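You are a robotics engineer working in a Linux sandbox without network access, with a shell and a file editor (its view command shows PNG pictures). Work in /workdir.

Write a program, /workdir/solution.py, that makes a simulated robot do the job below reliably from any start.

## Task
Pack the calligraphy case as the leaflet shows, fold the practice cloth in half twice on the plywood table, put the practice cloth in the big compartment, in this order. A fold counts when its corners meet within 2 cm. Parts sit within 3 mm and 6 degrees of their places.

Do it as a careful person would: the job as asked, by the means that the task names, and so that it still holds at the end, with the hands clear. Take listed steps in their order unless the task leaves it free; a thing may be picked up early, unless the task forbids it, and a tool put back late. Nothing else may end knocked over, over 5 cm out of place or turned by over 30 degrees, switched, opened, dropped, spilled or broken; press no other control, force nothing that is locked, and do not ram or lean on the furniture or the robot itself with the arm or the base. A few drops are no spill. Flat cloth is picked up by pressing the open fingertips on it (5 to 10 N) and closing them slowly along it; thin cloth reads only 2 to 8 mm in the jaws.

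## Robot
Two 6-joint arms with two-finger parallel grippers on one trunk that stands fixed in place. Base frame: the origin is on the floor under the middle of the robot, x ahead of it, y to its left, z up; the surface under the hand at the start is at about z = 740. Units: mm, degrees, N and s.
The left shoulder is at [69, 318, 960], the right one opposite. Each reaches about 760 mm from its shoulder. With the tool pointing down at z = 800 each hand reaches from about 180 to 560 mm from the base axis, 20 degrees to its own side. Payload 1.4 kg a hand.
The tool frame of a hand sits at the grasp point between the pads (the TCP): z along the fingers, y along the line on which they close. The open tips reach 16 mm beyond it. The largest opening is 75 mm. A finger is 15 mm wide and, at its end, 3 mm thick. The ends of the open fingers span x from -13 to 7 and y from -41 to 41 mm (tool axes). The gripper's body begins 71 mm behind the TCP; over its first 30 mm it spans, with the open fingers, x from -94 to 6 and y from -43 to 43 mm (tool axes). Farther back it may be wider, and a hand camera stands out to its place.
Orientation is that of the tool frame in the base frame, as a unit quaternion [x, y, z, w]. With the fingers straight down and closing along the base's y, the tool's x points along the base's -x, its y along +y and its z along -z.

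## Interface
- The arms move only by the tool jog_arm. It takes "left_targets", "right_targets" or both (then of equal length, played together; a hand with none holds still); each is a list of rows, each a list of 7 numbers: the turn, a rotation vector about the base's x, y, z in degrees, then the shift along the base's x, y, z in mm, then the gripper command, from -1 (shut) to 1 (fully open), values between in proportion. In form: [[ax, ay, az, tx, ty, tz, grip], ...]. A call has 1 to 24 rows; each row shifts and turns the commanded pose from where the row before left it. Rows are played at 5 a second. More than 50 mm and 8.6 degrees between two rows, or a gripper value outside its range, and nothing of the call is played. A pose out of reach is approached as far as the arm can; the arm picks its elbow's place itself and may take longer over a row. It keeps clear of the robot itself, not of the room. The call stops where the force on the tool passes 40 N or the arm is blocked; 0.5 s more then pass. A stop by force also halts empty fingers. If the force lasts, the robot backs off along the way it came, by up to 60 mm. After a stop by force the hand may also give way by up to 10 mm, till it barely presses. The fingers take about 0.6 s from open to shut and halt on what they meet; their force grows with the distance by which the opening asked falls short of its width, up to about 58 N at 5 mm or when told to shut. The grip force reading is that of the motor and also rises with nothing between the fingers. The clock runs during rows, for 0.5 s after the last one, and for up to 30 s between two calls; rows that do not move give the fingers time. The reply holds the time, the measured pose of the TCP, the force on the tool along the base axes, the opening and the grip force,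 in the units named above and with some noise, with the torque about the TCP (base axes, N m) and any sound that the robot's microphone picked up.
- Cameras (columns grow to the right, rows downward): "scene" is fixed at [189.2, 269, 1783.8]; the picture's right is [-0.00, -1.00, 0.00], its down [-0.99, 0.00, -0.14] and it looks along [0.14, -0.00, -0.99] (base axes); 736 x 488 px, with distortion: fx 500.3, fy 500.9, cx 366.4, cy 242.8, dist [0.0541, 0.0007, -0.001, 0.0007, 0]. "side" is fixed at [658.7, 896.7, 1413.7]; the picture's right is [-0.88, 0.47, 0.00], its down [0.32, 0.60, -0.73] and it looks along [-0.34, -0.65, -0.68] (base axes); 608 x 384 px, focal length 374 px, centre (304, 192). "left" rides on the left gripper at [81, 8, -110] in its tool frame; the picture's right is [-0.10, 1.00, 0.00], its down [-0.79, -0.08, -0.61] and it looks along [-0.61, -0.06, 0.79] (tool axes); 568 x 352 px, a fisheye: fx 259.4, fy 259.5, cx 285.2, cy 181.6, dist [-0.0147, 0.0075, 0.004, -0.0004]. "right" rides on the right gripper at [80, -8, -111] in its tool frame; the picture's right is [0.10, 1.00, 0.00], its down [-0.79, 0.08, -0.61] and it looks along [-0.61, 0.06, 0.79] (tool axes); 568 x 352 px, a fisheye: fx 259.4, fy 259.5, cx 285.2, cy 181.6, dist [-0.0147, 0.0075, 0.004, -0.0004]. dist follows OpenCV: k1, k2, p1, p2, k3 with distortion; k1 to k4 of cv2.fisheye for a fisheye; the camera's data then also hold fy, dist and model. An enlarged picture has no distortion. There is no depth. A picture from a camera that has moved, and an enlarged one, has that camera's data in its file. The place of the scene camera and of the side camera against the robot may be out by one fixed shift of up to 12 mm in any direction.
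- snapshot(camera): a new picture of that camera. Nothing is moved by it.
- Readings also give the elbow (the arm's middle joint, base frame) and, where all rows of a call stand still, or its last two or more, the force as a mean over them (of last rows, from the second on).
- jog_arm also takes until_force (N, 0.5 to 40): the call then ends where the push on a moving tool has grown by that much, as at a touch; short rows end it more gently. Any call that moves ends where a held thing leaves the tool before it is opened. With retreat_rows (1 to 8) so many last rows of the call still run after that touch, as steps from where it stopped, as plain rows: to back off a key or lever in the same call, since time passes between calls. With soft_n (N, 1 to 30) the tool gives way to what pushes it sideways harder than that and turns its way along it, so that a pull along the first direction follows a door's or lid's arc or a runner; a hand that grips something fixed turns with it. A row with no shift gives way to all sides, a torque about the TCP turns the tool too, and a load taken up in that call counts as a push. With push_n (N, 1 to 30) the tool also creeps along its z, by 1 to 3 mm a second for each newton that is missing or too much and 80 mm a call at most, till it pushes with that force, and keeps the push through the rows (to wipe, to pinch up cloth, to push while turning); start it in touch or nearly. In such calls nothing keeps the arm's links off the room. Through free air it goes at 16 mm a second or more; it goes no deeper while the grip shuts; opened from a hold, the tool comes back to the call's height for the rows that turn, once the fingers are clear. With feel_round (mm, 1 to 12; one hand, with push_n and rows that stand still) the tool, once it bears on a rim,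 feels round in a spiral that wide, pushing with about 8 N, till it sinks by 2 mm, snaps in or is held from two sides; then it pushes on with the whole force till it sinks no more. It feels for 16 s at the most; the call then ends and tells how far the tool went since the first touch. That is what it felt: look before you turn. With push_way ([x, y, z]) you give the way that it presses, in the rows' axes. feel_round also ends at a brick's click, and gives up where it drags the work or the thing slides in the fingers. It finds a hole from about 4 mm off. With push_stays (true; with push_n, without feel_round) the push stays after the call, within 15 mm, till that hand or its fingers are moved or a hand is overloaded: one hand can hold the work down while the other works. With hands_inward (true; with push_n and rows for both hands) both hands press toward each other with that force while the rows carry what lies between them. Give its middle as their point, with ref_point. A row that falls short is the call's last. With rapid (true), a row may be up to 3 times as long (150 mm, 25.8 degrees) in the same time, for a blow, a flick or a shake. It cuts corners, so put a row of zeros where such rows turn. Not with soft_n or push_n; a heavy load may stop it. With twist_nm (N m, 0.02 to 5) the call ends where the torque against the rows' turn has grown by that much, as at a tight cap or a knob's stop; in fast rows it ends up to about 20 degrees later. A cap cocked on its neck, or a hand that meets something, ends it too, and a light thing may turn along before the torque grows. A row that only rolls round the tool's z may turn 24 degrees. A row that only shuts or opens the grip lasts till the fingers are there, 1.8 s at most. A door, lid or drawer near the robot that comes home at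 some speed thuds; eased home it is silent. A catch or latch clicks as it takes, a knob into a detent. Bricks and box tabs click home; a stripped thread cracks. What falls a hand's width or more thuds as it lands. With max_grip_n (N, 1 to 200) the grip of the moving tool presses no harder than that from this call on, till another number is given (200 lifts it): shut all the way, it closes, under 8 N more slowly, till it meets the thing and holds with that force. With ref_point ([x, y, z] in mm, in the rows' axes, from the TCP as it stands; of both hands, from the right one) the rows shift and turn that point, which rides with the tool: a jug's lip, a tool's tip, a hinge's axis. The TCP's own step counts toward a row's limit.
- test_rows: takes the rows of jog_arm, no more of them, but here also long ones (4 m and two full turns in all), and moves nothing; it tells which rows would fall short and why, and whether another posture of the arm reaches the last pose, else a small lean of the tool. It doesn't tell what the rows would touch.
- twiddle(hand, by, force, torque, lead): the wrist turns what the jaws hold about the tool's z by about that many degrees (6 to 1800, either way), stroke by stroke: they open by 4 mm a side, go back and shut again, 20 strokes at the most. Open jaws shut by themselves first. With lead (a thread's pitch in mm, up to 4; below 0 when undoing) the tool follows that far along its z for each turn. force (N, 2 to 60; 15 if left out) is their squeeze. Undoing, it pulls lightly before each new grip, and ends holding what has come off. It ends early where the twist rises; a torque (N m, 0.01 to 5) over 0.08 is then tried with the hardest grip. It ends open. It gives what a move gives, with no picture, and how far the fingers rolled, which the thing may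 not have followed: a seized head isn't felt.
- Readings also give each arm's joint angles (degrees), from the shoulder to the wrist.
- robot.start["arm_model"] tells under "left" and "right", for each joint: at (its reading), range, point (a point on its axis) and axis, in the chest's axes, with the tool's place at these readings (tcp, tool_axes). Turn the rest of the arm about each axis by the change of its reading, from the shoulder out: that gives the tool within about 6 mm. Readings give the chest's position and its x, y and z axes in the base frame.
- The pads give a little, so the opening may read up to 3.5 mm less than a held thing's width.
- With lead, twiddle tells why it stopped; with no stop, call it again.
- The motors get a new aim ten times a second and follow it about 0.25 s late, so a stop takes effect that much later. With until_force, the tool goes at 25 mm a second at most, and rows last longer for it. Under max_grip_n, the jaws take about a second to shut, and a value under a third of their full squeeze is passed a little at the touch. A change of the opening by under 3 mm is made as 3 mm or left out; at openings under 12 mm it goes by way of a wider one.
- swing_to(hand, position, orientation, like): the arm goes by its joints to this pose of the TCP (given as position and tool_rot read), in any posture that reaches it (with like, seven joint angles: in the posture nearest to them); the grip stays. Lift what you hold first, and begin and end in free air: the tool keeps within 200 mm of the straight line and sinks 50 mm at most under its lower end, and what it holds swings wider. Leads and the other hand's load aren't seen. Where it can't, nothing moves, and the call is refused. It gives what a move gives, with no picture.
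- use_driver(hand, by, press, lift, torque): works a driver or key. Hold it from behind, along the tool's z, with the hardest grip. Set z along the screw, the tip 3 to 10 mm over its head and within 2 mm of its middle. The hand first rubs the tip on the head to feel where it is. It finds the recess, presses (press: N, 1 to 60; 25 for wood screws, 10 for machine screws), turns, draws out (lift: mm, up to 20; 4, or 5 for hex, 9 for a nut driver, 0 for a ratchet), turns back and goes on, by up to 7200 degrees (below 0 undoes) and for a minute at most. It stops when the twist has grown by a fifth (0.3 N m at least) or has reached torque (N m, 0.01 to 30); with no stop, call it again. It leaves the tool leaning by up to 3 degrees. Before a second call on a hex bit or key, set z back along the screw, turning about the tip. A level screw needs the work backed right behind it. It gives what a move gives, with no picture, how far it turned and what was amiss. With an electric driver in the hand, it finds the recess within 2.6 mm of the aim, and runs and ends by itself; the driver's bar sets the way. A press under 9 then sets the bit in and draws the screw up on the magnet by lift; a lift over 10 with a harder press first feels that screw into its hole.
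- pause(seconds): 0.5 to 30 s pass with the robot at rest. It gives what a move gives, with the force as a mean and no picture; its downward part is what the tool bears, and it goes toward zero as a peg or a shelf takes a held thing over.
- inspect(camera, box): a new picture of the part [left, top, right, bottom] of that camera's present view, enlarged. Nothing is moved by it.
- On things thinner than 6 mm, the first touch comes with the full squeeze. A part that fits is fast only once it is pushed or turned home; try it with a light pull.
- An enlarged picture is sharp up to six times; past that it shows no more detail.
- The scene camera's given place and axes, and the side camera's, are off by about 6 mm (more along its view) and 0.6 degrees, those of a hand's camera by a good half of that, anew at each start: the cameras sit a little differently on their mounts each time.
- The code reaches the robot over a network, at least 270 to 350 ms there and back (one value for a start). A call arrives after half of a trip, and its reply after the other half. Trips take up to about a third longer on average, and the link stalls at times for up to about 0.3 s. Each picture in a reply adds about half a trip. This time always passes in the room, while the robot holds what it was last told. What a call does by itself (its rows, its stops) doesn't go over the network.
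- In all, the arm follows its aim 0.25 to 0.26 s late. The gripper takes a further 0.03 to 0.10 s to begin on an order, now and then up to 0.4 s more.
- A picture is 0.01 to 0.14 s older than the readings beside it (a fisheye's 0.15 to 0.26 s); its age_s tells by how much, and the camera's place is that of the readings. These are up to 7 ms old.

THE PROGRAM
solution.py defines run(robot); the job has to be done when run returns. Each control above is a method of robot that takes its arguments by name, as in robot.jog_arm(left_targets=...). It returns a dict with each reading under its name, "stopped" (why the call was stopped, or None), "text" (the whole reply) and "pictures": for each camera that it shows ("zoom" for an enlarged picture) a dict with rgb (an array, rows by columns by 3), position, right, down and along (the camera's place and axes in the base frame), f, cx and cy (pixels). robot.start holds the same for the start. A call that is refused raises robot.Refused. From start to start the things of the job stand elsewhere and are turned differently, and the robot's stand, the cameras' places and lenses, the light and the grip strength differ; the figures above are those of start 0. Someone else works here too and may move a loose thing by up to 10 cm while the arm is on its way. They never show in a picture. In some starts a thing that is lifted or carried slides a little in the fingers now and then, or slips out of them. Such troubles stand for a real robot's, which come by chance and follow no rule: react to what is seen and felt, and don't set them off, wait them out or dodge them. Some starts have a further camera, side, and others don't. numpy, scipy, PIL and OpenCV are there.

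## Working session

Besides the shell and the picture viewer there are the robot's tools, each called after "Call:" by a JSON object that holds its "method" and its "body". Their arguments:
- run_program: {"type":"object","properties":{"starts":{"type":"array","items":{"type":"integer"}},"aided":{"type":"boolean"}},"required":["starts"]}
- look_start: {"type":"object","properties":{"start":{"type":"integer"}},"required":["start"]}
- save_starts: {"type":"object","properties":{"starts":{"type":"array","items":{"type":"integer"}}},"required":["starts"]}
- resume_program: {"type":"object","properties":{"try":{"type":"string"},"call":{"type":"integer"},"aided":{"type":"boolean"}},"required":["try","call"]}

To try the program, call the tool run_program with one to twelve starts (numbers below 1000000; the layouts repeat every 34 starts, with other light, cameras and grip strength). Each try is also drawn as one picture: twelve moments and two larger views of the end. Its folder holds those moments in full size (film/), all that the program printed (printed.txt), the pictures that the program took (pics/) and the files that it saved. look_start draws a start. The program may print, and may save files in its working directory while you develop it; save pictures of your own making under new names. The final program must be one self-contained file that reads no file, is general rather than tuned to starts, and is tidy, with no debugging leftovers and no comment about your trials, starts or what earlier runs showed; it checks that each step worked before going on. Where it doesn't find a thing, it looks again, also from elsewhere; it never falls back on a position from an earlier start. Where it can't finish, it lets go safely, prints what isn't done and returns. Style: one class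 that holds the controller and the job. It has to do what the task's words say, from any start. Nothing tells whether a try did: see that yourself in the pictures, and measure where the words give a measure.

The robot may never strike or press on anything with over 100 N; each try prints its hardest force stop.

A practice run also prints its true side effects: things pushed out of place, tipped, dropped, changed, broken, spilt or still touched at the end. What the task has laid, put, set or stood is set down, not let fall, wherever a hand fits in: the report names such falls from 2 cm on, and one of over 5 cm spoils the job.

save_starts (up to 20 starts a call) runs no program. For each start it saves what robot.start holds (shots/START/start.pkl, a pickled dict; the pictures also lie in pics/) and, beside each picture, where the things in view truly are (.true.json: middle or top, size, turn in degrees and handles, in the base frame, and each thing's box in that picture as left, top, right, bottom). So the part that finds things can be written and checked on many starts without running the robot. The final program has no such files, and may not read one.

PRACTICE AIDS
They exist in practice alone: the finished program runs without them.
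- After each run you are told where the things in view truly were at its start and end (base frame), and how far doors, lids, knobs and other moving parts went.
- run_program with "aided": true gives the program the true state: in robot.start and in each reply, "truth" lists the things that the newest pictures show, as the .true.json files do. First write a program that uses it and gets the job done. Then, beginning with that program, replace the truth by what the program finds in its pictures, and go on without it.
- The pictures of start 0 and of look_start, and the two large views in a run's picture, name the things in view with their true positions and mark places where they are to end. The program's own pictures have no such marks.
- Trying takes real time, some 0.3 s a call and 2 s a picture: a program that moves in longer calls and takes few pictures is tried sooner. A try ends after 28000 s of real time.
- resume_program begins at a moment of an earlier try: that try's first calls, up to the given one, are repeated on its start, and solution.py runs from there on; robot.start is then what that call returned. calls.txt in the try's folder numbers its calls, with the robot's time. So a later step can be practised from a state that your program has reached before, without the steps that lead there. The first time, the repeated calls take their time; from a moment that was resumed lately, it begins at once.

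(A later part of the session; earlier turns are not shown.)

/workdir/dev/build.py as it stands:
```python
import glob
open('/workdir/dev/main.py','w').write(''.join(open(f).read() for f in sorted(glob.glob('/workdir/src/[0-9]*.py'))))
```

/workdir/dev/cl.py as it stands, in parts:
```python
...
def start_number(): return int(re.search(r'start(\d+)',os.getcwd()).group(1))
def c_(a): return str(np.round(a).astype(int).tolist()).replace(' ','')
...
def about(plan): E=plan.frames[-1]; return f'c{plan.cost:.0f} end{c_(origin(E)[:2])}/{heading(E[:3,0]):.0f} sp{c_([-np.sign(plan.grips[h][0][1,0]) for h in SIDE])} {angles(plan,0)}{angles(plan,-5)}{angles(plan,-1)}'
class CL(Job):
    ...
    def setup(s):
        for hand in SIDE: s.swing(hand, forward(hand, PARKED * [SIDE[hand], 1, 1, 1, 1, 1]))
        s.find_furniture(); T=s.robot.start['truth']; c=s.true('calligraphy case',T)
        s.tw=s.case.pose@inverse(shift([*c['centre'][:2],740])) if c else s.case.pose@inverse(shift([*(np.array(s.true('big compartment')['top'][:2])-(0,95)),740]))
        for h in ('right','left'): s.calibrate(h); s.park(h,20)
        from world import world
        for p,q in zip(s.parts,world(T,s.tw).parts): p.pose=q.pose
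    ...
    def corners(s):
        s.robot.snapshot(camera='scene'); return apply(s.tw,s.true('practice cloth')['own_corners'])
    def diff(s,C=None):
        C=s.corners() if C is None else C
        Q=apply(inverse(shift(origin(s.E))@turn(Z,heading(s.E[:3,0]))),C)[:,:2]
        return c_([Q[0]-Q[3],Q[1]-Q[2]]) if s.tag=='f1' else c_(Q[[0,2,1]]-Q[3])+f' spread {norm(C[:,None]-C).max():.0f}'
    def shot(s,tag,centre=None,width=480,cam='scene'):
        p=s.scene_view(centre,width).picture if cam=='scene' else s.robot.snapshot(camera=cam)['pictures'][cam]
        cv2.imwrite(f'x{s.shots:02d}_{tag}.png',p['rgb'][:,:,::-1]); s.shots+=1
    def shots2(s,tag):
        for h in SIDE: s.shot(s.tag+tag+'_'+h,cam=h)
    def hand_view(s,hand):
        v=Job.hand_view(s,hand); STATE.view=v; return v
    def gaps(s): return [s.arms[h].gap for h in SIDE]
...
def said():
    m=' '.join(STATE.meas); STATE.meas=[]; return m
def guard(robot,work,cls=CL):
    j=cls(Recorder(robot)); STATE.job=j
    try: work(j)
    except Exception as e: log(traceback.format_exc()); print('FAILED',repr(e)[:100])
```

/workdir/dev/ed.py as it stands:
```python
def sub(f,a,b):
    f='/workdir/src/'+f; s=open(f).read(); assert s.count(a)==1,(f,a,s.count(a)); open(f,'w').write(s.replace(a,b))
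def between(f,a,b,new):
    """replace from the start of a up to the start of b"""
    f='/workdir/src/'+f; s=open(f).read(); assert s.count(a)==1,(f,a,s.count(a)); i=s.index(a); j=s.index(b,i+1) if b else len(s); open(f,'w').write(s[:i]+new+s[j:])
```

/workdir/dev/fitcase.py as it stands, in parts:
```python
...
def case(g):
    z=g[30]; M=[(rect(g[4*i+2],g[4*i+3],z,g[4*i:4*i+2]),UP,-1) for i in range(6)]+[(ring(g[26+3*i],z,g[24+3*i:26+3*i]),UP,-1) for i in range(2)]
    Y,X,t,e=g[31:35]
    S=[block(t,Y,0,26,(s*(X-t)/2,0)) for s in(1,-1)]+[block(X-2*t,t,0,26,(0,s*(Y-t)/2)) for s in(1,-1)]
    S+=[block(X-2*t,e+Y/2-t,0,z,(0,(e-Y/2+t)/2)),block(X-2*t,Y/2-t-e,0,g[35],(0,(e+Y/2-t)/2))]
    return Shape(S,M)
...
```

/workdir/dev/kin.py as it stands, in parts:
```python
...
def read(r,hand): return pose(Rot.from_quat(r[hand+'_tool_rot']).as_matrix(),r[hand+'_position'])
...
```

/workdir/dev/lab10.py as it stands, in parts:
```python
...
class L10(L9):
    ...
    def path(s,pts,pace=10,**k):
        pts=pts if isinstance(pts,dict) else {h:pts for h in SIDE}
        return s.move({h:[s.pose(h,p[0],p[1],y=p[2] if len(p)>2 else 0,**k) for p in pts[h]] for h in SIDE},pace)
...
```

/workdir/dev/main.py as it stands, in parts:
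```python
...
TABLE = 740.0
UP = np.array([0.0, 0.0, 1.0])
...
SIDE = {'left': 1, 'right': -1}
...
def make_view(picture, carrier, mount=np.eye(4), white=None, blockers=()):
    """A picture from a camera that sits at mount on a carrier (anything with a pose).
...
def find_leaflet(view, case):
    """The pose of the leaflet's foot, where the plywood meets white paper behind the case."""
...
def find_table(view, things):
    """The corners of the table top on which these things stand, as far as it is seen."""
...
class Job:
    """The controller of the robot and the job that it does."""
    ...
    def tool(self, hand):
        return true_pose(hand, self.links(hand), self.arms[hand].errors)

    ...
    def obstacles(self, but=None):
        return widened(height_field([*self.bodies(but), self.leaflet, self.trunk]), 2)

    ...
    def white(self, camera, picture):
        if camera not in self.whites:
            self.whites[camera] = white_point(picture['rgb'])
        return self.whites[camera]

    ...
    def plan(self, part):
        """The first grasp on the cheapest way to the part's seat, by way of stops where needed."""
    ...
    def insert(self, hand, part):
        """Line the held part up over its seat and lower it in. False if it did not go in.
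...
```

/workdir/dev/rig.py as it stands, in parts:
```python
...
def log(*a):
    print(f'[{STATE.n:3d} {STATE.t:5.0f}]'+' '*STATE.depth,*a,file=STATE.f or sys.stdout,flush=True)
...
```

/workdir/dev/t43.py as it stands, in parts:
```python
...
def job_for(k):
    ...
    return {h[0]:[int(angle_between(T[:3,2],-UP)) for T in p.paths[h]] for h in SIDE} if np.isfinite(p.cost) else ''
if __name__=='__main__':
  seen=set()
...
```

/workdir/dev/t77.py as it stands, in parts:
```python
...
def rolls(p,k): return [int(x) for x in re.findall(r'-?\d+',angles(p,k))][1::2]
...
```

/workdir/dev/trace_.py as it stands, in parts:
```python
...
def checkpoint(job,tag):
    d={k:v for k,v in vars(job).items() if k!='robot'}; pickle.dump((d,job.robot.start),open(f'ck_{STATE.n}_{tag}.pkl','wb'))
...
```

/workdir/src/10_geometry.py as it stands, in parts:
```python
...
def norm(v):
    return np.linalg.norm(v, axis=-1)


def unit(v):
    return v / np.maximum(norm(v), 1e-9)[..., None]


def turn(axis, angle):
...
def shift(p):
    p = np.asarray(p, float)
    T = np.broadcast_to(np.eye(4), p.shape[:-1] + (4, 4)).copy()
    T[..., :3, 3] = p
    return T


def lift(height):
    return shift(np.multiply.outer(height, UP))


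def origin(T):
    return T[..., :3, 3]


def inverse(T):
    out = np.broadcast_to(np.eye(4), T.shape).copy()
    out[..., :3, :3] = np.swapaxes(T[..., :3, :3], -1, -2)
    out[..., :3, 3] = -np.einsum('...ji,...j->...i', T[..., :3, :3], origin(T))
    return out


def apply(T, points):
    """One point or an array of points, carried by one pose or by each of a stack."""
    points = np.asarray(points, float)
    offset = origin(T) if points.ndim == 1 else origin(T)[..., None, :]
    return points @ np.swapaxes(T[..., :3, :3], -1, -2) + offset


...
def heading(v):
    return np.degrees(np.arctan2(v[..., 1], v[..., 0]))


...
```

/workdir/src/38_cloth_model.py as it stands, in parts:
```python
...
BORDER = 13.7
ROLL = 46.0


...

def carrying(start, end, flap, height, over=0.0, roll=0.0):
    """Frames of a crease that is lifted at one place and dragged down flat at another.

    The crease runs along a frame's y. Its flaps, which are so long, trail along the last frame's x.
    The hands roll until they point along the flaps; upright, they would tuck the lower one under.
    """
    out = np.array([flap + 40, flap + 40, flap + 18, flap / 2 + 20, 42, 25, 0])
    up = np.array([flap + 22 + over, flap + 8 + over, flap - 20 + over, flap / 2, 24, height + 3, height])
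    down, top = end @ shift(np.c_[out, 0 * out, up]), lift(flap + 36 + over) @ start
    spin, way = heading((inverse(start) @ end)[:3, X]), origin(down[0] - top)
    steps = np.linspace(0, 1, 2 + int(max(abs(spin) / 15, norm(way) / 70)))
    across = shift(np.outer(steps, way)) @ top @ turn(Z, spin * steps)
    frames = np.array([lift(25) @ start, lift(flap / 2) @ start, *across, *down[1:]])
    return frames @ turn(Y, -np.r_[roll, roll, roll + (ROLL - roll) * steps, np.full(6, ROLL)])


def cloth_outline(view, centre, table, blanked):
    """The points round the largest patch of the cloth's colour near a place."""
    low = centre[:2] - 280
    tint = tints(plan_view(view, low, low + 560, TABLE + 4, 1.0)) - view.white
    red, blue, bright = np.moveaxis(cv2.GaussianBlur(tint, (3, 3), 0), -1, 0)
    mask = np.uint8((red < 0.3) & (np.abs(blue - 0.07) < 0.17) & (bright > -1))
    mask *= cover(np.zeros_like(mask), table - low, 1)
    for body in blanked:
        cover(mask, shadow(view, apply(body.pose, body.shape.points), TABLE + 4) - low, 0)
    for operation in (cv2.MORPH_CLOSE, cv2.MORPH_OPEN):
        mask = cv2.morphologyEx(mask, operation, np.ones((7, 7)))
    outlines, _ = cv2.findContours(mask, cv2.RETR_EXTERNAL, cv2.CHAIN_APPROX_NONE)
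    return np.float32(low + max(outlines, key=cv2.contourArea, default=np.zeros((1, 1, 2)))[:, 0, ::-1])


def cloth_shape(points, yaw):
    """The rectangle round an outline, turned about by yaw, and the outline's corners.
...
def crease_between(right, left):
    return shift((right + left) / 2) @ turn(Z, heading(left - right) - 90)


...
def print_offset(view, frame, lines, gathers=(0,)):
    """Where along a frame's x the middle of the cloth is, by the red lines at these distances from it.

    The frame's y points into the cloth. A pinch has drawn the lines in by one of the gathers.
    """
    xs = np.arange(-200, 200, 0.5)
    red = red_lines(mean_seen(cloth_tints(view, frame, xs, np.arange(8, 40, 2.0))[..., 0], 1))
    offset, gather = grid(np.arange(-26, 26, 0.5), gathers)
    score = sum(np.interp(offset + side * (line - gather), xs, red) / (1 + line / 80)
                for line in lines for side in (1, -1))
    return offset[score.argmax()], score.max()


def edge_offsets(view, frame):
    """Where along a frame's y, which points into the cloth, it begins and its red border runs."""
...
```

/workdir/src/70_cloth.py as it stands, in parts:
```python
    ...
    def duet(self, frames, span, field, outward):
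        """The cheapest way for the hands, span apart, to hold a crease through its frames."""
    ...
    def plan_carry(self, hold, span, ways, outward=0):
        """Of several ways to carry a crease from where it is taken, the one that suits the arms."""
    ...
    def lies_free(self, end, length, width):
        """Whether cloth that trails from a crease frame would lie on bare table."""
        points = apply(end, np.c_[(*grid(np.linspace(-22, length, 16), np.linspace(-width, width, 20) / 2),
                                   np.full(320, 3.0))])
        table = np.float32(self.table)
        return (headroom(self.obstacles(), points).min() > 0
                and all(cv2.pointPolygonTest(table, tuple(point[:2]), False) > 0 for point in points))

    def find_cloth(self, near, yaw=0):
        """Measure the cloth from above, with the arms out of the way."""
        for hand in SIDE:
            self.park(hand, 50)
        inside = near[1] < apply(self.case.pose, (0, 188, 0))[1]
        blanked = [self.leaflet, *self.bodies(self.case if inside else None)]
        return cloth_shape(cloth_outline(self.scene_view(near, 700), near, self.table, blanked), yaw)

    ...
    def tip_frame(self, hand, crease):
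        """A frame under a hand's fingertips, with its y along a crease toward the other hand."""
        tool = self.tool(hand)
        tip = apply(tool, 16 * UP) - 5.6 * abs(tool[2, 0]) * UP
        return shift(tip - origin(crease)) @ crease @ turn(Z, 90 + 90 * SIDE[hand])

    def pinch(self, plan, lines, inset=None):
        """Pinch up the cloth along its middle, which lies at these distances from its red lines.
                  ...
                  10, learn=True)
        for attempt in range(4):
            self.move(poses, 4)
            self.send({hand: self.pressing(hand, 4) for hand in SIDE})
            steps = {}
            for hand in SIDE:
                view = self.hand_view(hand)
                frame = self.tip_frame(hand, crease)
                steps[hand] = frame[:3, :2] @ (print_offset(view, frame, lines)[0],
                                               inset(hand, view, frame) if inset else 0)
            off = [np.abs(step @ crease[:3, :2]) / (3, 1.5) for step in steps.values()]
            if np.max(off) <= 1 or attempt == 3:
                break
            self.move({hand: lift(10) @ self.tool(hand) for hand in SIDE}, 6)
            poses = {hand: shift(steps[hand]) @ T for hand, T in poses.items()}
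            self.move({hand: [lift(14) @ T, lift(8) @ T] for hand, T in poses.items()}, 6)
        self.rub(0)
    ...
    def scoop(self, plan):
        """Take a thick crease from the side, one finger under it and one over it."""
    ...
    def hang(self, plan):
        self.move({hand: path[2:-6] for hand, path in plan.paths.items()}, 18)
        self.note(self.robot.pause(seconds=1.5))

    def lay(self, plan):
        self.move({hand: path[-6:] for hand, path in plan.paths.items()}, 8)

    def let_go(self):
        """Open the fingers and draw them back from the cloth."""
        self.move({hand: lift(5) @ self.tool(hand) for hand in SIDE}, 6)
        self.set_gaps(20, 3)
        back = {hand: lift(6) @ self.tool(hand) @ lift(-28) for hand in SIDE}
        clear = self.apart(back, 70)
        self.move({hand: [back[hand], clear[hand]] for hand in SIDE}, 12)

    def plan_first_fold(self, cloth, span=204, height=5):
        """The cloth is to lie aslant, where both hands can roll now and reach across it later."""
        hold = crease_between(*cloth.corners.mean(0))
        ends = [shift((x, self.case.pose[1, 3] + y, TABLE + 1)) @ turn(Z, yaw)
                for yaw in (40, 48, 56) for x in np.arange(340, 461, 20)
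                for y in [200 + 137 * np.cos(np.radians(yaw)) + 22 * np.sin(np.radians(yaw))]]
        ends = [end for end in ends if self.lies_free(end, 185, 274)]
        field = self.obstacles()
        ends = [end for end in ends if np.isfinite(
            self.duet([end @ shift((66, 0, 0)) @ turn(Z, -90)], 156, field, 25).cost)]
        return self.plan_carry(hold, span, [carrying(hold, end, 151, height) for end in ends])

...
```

View /workdir/view/a.png

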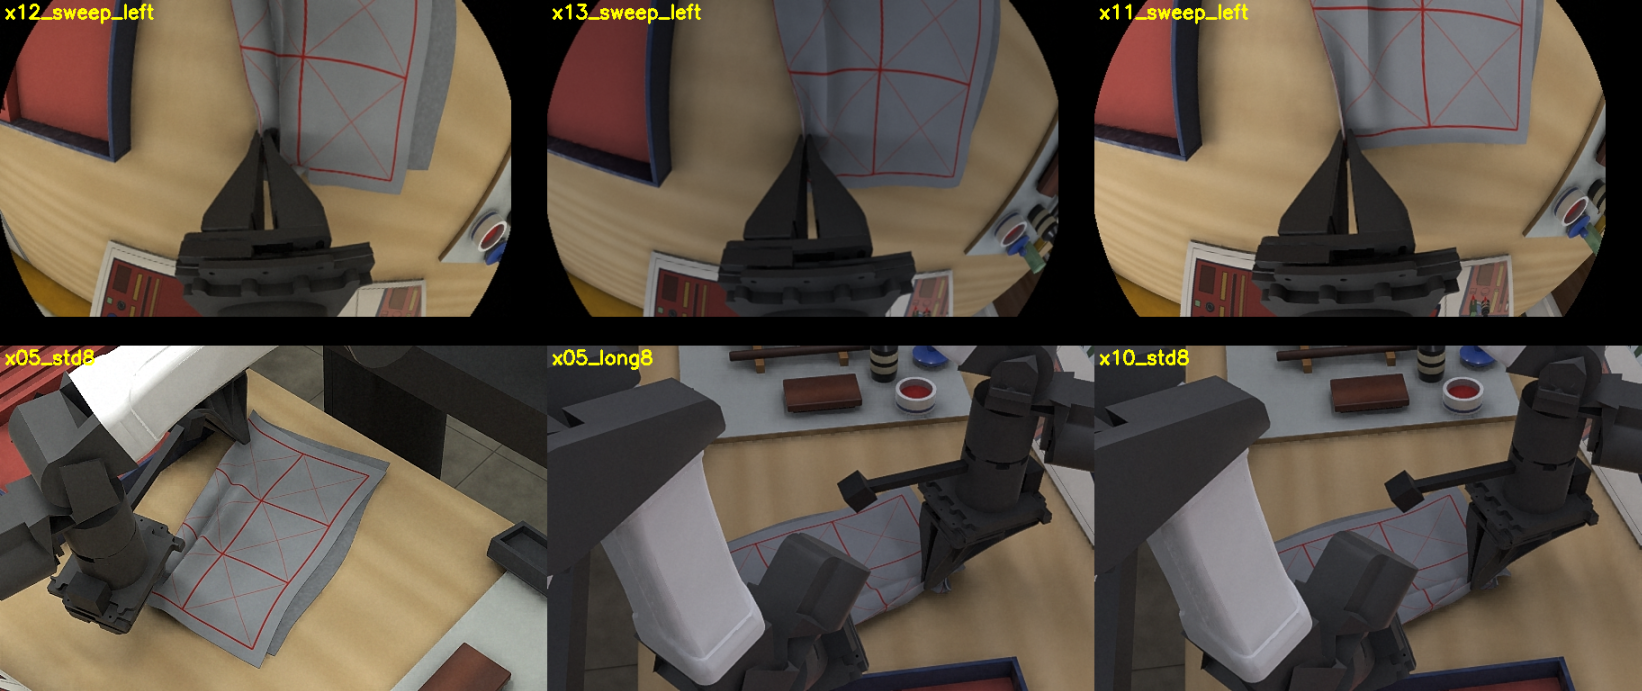

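```bash
cd /workdir; cat > /tmp/e.py <<'E'
import sys; sys.path.insert(0,'/workdir/dev')
from ed import *
between('38_cloth_model.py','def carrying(','def cloth_outline(','''def carrying(start, end, flap, rolls, height=5.0, sweep=90.0, over=0.0):
    """Frames of a crease that is lifted at one place and dragged down flat at another.

    The crease runs along a frame's y. The hands roll from the first of the rolls to the last, so
    that they point along the flaps, which trail along the last frame's x or against it. The flaps
    touch down in a level sweep, because a flap that is lowered onto its edge curls under for good.
    """
    out = np.array([flap + sweep, flap + sweep, flap + 20, flap / 2 + 20, 42, 25, 0]) * np.sign(rolls[1])
    up = np.array([flap + 22 + over, flap + 5 + over, flap - 18 + over, flap / 2, 24, height + 3, height])
    down, top = end @ shift(np.c_[out, 0 * out, up]), lift(flap + 36 + over) @ start
    spin, way = heading((inverse(start) @ end)[:3, X]), origin(down[0] - top)
    steps = np.linspace(0, 1, 2 + int(max(abs(spin) / 15, norm(way) / 70)))
    across = shift(np.outer(steps, way)) @ top @ turn(Z, spin * steps)
    frames = np.array([lift(25) @ start, lift(flap / 2) @ start, *across, *down[1:]])
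    return frames @ turn(Y, -np.interp(np.r_[0, 0, steps, np.ones(6)], (0, 1), rolls))


''')
sub('38_cloth_model.py','ROLL = 46.0\n','')
between('70_cloth.py','    def plan_first_fold(',None,'''    def plan_first_fold(self, cloth, span=220):
        """The fold is to lie near the case and about along it, where both hands can reach across it."""
        hold = crease_between(*cloth.corners.mean(0))
        x, y = origin(self.case.pose)[:2]
        ends = [shift((x + ahead, y + 200 + 137 * np.cos(np.radians(yaw)) + 22, TABLE + 1)) @ turn(Z, yaw)
                for yaw in (-66, -74, -82) for ahead in range(-30, 61, 15)]
        ends = [end for end in ends if self.lies_free(end @ turn(Z, 180), 175, 274)]
        field = self.obstacles()
        ends = [end for end in ends if np.isfinite(
            self.duet([end @ shift((-66, 0, 0)) @ turn(Z, 90)], 156, field, 25).cost)]
        return self.plan_carry(hold, span, [carrying(hold, end, 151, (0, -30)) for end in ends])

    def plan_second_fold(self, cloth, sweep=90):
        spine, edge = cloth.corners.mean(1)
        across = unit(edge - spine)
        hold = crease_between(spine + 5 * across, edge - 4 * across)
        x, y = origin(self.case.pose)[:2]
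        ends = [shift((x + ahead, y + aside, TABLE + 1)) @ turn(Z, yaw)
                for yaw in (0, -15, -30) for ahead in (-130, -90, -50, -10, 30) for aside in (290, 325)]
        ways = [carrying(hold, end, 118, (0, 46), 8, sweep) for end in ends if self.lies_free(end, 145, 185)]
        return self.plan_carry(hold, norm(edge - spine) - 9, ways, 25)

    def plan_stowing(self, cloth):
        crease = cloth.frame @ shift((-cloth.size[0] / 2, 0, 0))
        hold = crease @ shift((-5, 0, 2)) @ turn(Y, -32) @ shift((29, 0, 0))
        start = shift((origin(hold) - origin(crease)) * (1, 1, 0)) @ crease
        way = carrying(start, self.case.pose @ shift((-40, 89, 5)), cloth.size[0] - 18, (32, 46), 6, 40, 22)
        way[0] = lift(25) @ hold
        return self.plan_carry(hold, 124, [way])
''')
E
python /tmp/e.py && python dev/build.py && cat > dev/t75.py <<'E'
from cl import *
from t43 import job_for
import sys
def full(k):
    j=job_for(k); del j.obstacles; p=j.robot.start['pictures']['scene']; whole=make_view(p,j.overhead,white=j.white('scene',p))
    j.leaflet.pose=find_leaflet(whole,j.case); j.table=find_table(whole,[j.case,j.board]); return j
def fake(frame,l,w): return cloth_shape(np.float32(apply(frame,[(x,y,0) for x in(-18,l-18) for y in(-w/2,w/2)])[:,:2]),heading(frame[:3,0]))
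def flat(T,more=0): return shift(origin(T)*(1,1,0)+741*UP)@turn(Z,heading(T[:3,0])+more)
if __name__=='__main__':
  seen=set()
  for k in range(34):
    j=job_for(k); cx,cy=origin(j.case.pose)[:2].round()
    if (cx,cy) in seen: continue
    seen.add((cx,cy))
    if len(seen)%2!=int(sys.argv[1]): continue
    j=full(k); t=time.process_time(); print(k,int(cx),int(cy),end=' ')
    try:
        p=j.plan_first_fold(cloth_shape(np.float32(j.C[:,:2]),0),int(sys.argv[2])); print(about(p))
        p=j.plan_second_fold(fake(flat(p.frames[-1],180),171,274)); print('    ',about(p))
        p=j.plan_stowing(fake(flat(p.frames[-1]),137,171)); print('    ',about(p),round(time.process_time()-t),flush=True)
    except Exception as e: print('ERR',repr(e))
E
cd dev; (python t75.py 0 220 > o1.txt 2>&1 & python t75.py 1 220 > o2.txt 2>&1; wait); cat o1.txt o2.txt
```

```text
1 398 -290 c96 end[413,-12]/-66 sp[1,1] [10,0,15,0][-5,-5,20,-40][-5,5,20,-30]
     c45 end[348,35]/0 sp[-1,1] [25,0,25,0][20,46,25,46][20,46,25,46]
     c133 end[358,-201]/0 sp[-1,1] [30,32,35,32][30,46,35,46][30,31,30,16] 16
5 448 -140 c106 end[448,120]/-74 sp[1,1] [0,0,25,0][-10,-15,30,-40][-20,-15,40,-20]
     c56 end[398,185]/-15 sp[-1,1] [25,0,30,0][15,46,30,46][15,46,30,41]
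     c140 end[408,-51]/0 sp[-1,1] [20,32,45,32][25,46,40,46][30,31,30,16] 15
7 348 -90 c150 end[378,188]/-66 sp[1,1] [5,0,20,0][0,-15,5,-60][-5,10,15,-30]
     c79 end[338,235]/0 sp[-1,1] [25,0,35,0][20,46,25,46][20,26,25,41]
     c145 end[308,-1]/0 sp[-1,1] [30,32,35,32][25,46,40,46][30,26,30,16] 12
10 448 -190 c85 end[448,88]/-66 sp[1,1] [10,0,15,0][-10,-15,30,-35][-15,-5,35,-25]
     c47 end[398,135]/-15 sp[-1,1] [25,0,25,0][20,46,25,46][20,46,25,46]
     c133 end[408,-101]/0 sp[-1,1] [30,32,35,32][30,46,35,46][30,31,30,16] 19
16 498 -190 c145 end[483,51]/-82 sp[1,1] [0,0,30,0][-20,-15,35,-45][-25,0,40,-25]
     c49 end[408,135]/0 sp[-1,1] [25,0,25,0][15,46,30,46][20,46,25,46]
     c133 end[458,-101]/0 sp[-1,1] [30,32,35,32][30,46,35,46][30,31,30,16] 14
22 348 -140 c80 end[408,138]/-66 sp[1,1] [10,0,15,0][0,-10,15,-45][-5,-10,30,-25]
     c49 end[378,185]/0 sp[-1,1] [25,0,25,0][20,46,25,46][20,36,25,46]
     c135 end[308,-51]/0 sp[-1,1] [30,32,35,32][30,46,35,46][30,26,30,16] 17
32 448 -240 c94 end[448,38]/-66 sp[1,1] [10,0,15,0][-10,-10,30,-35][-15,0,35,-25]
     c46 end[398,85]/0 sp[-1,1] [25,0,25,0][20,46,25,46][20,46,25,46]
     c133 end[408,-151]/0 sp[-1,1] [30,32,35,32][30,46,35,46][30,31,30,16] 15
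0 398 -140 c85 end[398,138]/-66 sp[1,1] [10,0,15,0][0,-10,10,-50][0,-10,20,-30]
     c50 end[428,185]/0 sp[-1,1] [25,0,25,0][20,46,25,46][20,46,25,46]
     c128 end[358,-51]/0 sp[-1,1] [30,32,35,32][30,46,35,46][30,31,30,16] 18
2 398 -190 c75 end[428,88]/-66 sp[1,1] [10,0,15,0][-5,-10,25,-35][-10,-5,30,-25]
     c49 end[388,135]/-15 sp[-1,1] [25,0,25,0][15,46,30,46][20,46,25,46]
     c128 end[358,-101]/0 sp[-1,1] [30,32,35,32][30,46,35,46][30,31,30,16] 21
6 348 -190 c76 end[393,88]/-66 sp[1,1] [10,0,15,0][0,-10,15,-45][0,-5,20,-30]
     c48 end[378,135]/-15 sp[-1,1] [25,0,25,0][20,46,25,46][20,46,25,46]
     c136 end[308,-101]/0 sp[-1,1] [30,32,35,32][30,46,35,46][30,26,30,16] 18
9 348 -290 c91 end[408,-12]/-66 sp[1,1] [10,0,15,0][0,-5,15,-40][-10,0,30,-25]
     c45 end[378,35]/0 sp[-1,1] [25,0,25,0][20,46,25,46][20,46,25,46]
     c136 end[308,-201]/0 sp[-1,1] [30,32,35,32][30,46,35,46][30,26,30,16] 14
11 348 -240 c81 end[408,38]/-66 sp[1,1] [10,0,15,0][0,-5,15,-40][-10,-5,30,-25]
     c46 end[378,85]/0 sp[-1,1] [25,0,25,0][20,46,25,46][20,41,25,46]
     c136 end[308,-151]/0 sp[-1,1] [30,32,35,32][30,46,35,46][30,26,30,16] 13
21 398 -240 c80 end[413,38]/-66 sp[1,1] [10,0,15,0][-5,-10,20,-45][-10,-5,30,-25]
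     c48 end[388,85]/0 sp[-1,1] [25,0,25,0][20,46,25,46][20,46,25,46]
     c128 end[358,-151]/0 sp[-1,1] [30,32,35,32][30,46,35,46][30,31,30,16] 13
29 398 -90 c109 end[413,188]/-66 sp[1,1] [0,0,25,0][0,-10,10,-50][-5,-15,30,-25]
     c136 end[388,235]/0 sp[-1,1] [25,0,45,0][15,46,30,46][20,41,25,46]
     c128 end[358,-1]/0 sp[-1,1] [30,32,35,32][30,46,35,46][30,31,30,16] 16
```

```bash
cd /workdir; cat > /tmp/e.py <<'E'
import sys; sys.path.insert(0,'/workdir/dev')
from ed import *
sub('38_cloth_model.py',"    return offset[score.argmax()], score.max()\n","    return Record(offset=offset[score.argmax()], gather=gather[score.argmax()], score=score.max())\n")
sub('70_cloth.py',"print_offset(view, frame, lines)[0],","print_offset(view, frame, lines).offset,")
s=open('/workdir/src/38_cloth_model.py').read().rstrip('\n')+'''


def both_layers(hand, view, frame):
    """Where along a frame's y a pinch takes both layers of a folded cloth.

    For the right hand that is just inside the fold, for the left one at the upper layer's edge.
    """
    beginning, border = edge_offsets(view, frame)
    if hand == 'right':
        return beginning + 6.5
    edge = border - BORDER
    return edge - np.clip(edge - beginning - 8, -2, 2)

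'''
open('/workdir/src/38_cloth_model.py','w').write(s)
E
python /tmp/e.py && python dev/build.py; sed -i "s/def po(r,view,frame,lines,\*a): .*/def po(r,view,frame,lines,*a): STATE.meas.append(f'x{r.offset:.1f}'+(f'g{r.gather:.0f}' if a else '')+f'({r.score:.2f})'); keepview('row' if a else 'aim')/" dev/cl.py
cat > dev/lab16.py <<'E'
from cl import *
def flat(T,more=0): return shift(origin(T)*(1,1,0)+741*UP)@turn(Z,heading(T[:3,0])+more)
class L16(CL):
    def rub(j,gap):
        Job.rub(j,gap); log('##',j.tag,'aim',said())
        for h in SIDE:
            v=j.hand_view(h); M.print_offset(v,j.tip_frame(h,j.plan.frames[0]),(79,158) if j.tag=='f1' else (41.1,123.3),np.arange(10,40,1.))
        log('##   row',said(),j.gaps())
    def first(j,span):
        j.tag='f1'; c=j.find_cloth(origin(j.case.pose)+(16,359,0)); j.plan=plan=j.plan_first_fold(c,span); j.E=flat(plan.frames[-1],180); log('##',about(plan))
        j.pinch(plan,(0,79)); j.hang(plan); H=j.corners(); t=c_(apply(j.tool('left'),16*UP)[2]-H[:,2]); j.lay(plan); d=j.diff(); j.let_go()
        j.cloth=c=j.find_cloth(origin(j.E@shift((66,0,0))),heading(j.E[:3,0])); j.shot('f1done',origin(c.frame),420)
        log('##   hang',t,'laid',d,'free',j.diff(),'size',c_(c.size)); checkpoint(j,'f1')
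    def second(j,sweep):
        j.tag='f2'; j.plan=plan=j.plan_second_fold(j.cloth,sweep); j.E=flat(plan.frames[-1]); log('##',sweep,about(plan))
        j.pinch(plan,(41.1,123.3),M.both_layers); j.hang(plan); H=j.corners(); t=c_(apply(j.tool('left'),16*UP)[2]-H[:,2]); j.shots2('hang'); j.lay(plan); d=j.diff(); j.let_go()
        j.cloth=c=j.find_cloth(origin(j.E@shift((50,0,0))),heading(j.E[:3,0])); j.shot('f2done',origin(c.frame),320)
        log('##   hang',t,j.gaps(),'laid',d); log('##   free',j.diff(),'size',c_(c.size)); checkpoint(j,'f2')
    def stow(j):
        j.tag='s'; j.plan=plan=j.plan_stowing(j.cloth); j.E=flat(plan.frames[-1]); j.scoop(plan); g=j.gaps(); j.hang(plan); j.lay(plan); j.let_go()
        c=j.find_cloth(apply(j.case.pose,(0,95,0))); j.shot('sdone',origin(c.frame),320); log('## stow',g,j.diff(),'size',c_(c.size),'at',c_(origin(inverse(j.case.pose)@c.frame)[:2]))
E
cat > solution.py <<'E'
import sys; sys.path.insert(0,'/workdir/dev')
from lab16 import *
def work(j):
    j.setup(); n=start_number()//34%8
    j.first((220,238)[n%2]); j.second((90,40)[n//2%2]); j.stow()
def run(robot): guard(robot,work,L16)
E
python -c "import solution"; cat dev/rig.py | head -50
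```

```text
"""dev only: recording proxy, replay, tracing, drawing"""
import os
os.environ['OMP_NUM_THREADS']=os.environ['OPENBLAS_NUM_THREADS']='1'
import sys,pickle,time,copy,functools,traceback,numpy as np,cv2
sys.path.insert(0,'/workdir/dev')
import main as M
from main import *
np.set_printoptions(precision=2,suppress=True,linewidth=220)
def pack(r):
    r=dict(r); r['pictures']={k:{**p,'rgb':cv2.imencode('.png',p['rgb'],[cv2.IMWRITE_PNG_COMPRESSION,1])[1]} for k,p in (r.get('pictures') or {}).items()}; return r
def unpack(r):
    r=dict(r); r['pictures']={k:{**p,'rgb':cv2.imdecode(p['rgb'],1)} for k,p in (r.get('pictures') or {}).items()}; return r
STATE=Record(f=None,n=0,t=0,truth={},depth=0,job=None)
def log(*a):
    print(f'[{STATE.n:3d} {STATE.t:5.0f}]'+' '*STATE.depth,*a,file=STATE.f or sys.stdout,flush=True)
def seen(r):
    STATE.t=r.get('time_s',STATE.t)
    if r.get('truth'): STATE.truth=r['truth']
class Recorder:
    def __init__(s,robot):
        s.robot=robot; s.start=robot.start; s.Refused=robot.Refused; s.f=open('calls.pkl','wb'); pickle.dump(('start',{},pack(s.start)),s.f); STATE.f=open('log.txt','w'); seen(s.start)
    def __getattr__(s,name):
        def call(**kw):
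            try: r=getattr(s.robot,name)(**kw)
            except s.Refused as e:
                log('REFUSED',name,e); pickle.dump((name,kw,str(e)),s.f); s.f.flush(); raise
            STATE.n+=1; seen(r); pickle.dump((name,kw,pack(r)),s.f); s.f.flush()
            if r.get('stopped') or 'out of reach' in r.get('text',''): log('STOP',name,r['text'][:300].replace('\n',' | '))
            return r
        return call
def calls(d):
    f=open(d+'/calls.pkl','rb'); out=[]
    while True:
        try: out.append(pickle.load(f))
        except (EOFError,pickle.UnpicklingError): return out
class Done(BaseException): pass
class Replay:
    class Refused(Exception): pass
    def __init__(s,d,until=None): s.c=calls(d); s.start=unpack(s.c[0][2]); s.k=0; s.until=until; STATE.n=0; seen(s.start)
    def __getattr__(s,name):
        def call(**kw):
            s.k+=1
            if s.k>=len(s.c) or s.c[s.k][0]!=name or (s.until and STATE.n>=s.until): raise Done(s.k,name)
            r=s.c[s.k][2]
            if isinstance(r,str): raise s.Refused(r)
            STATE.n+=1; seen(r); return unpack(r)
        return call
def after(owner,name,fn,before=None):
    old=getattr(owner,name); static=isinstance(getattr(owner,'__dict__',{}).get(name),staticmethod)
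    @functools.wraps(old)
```

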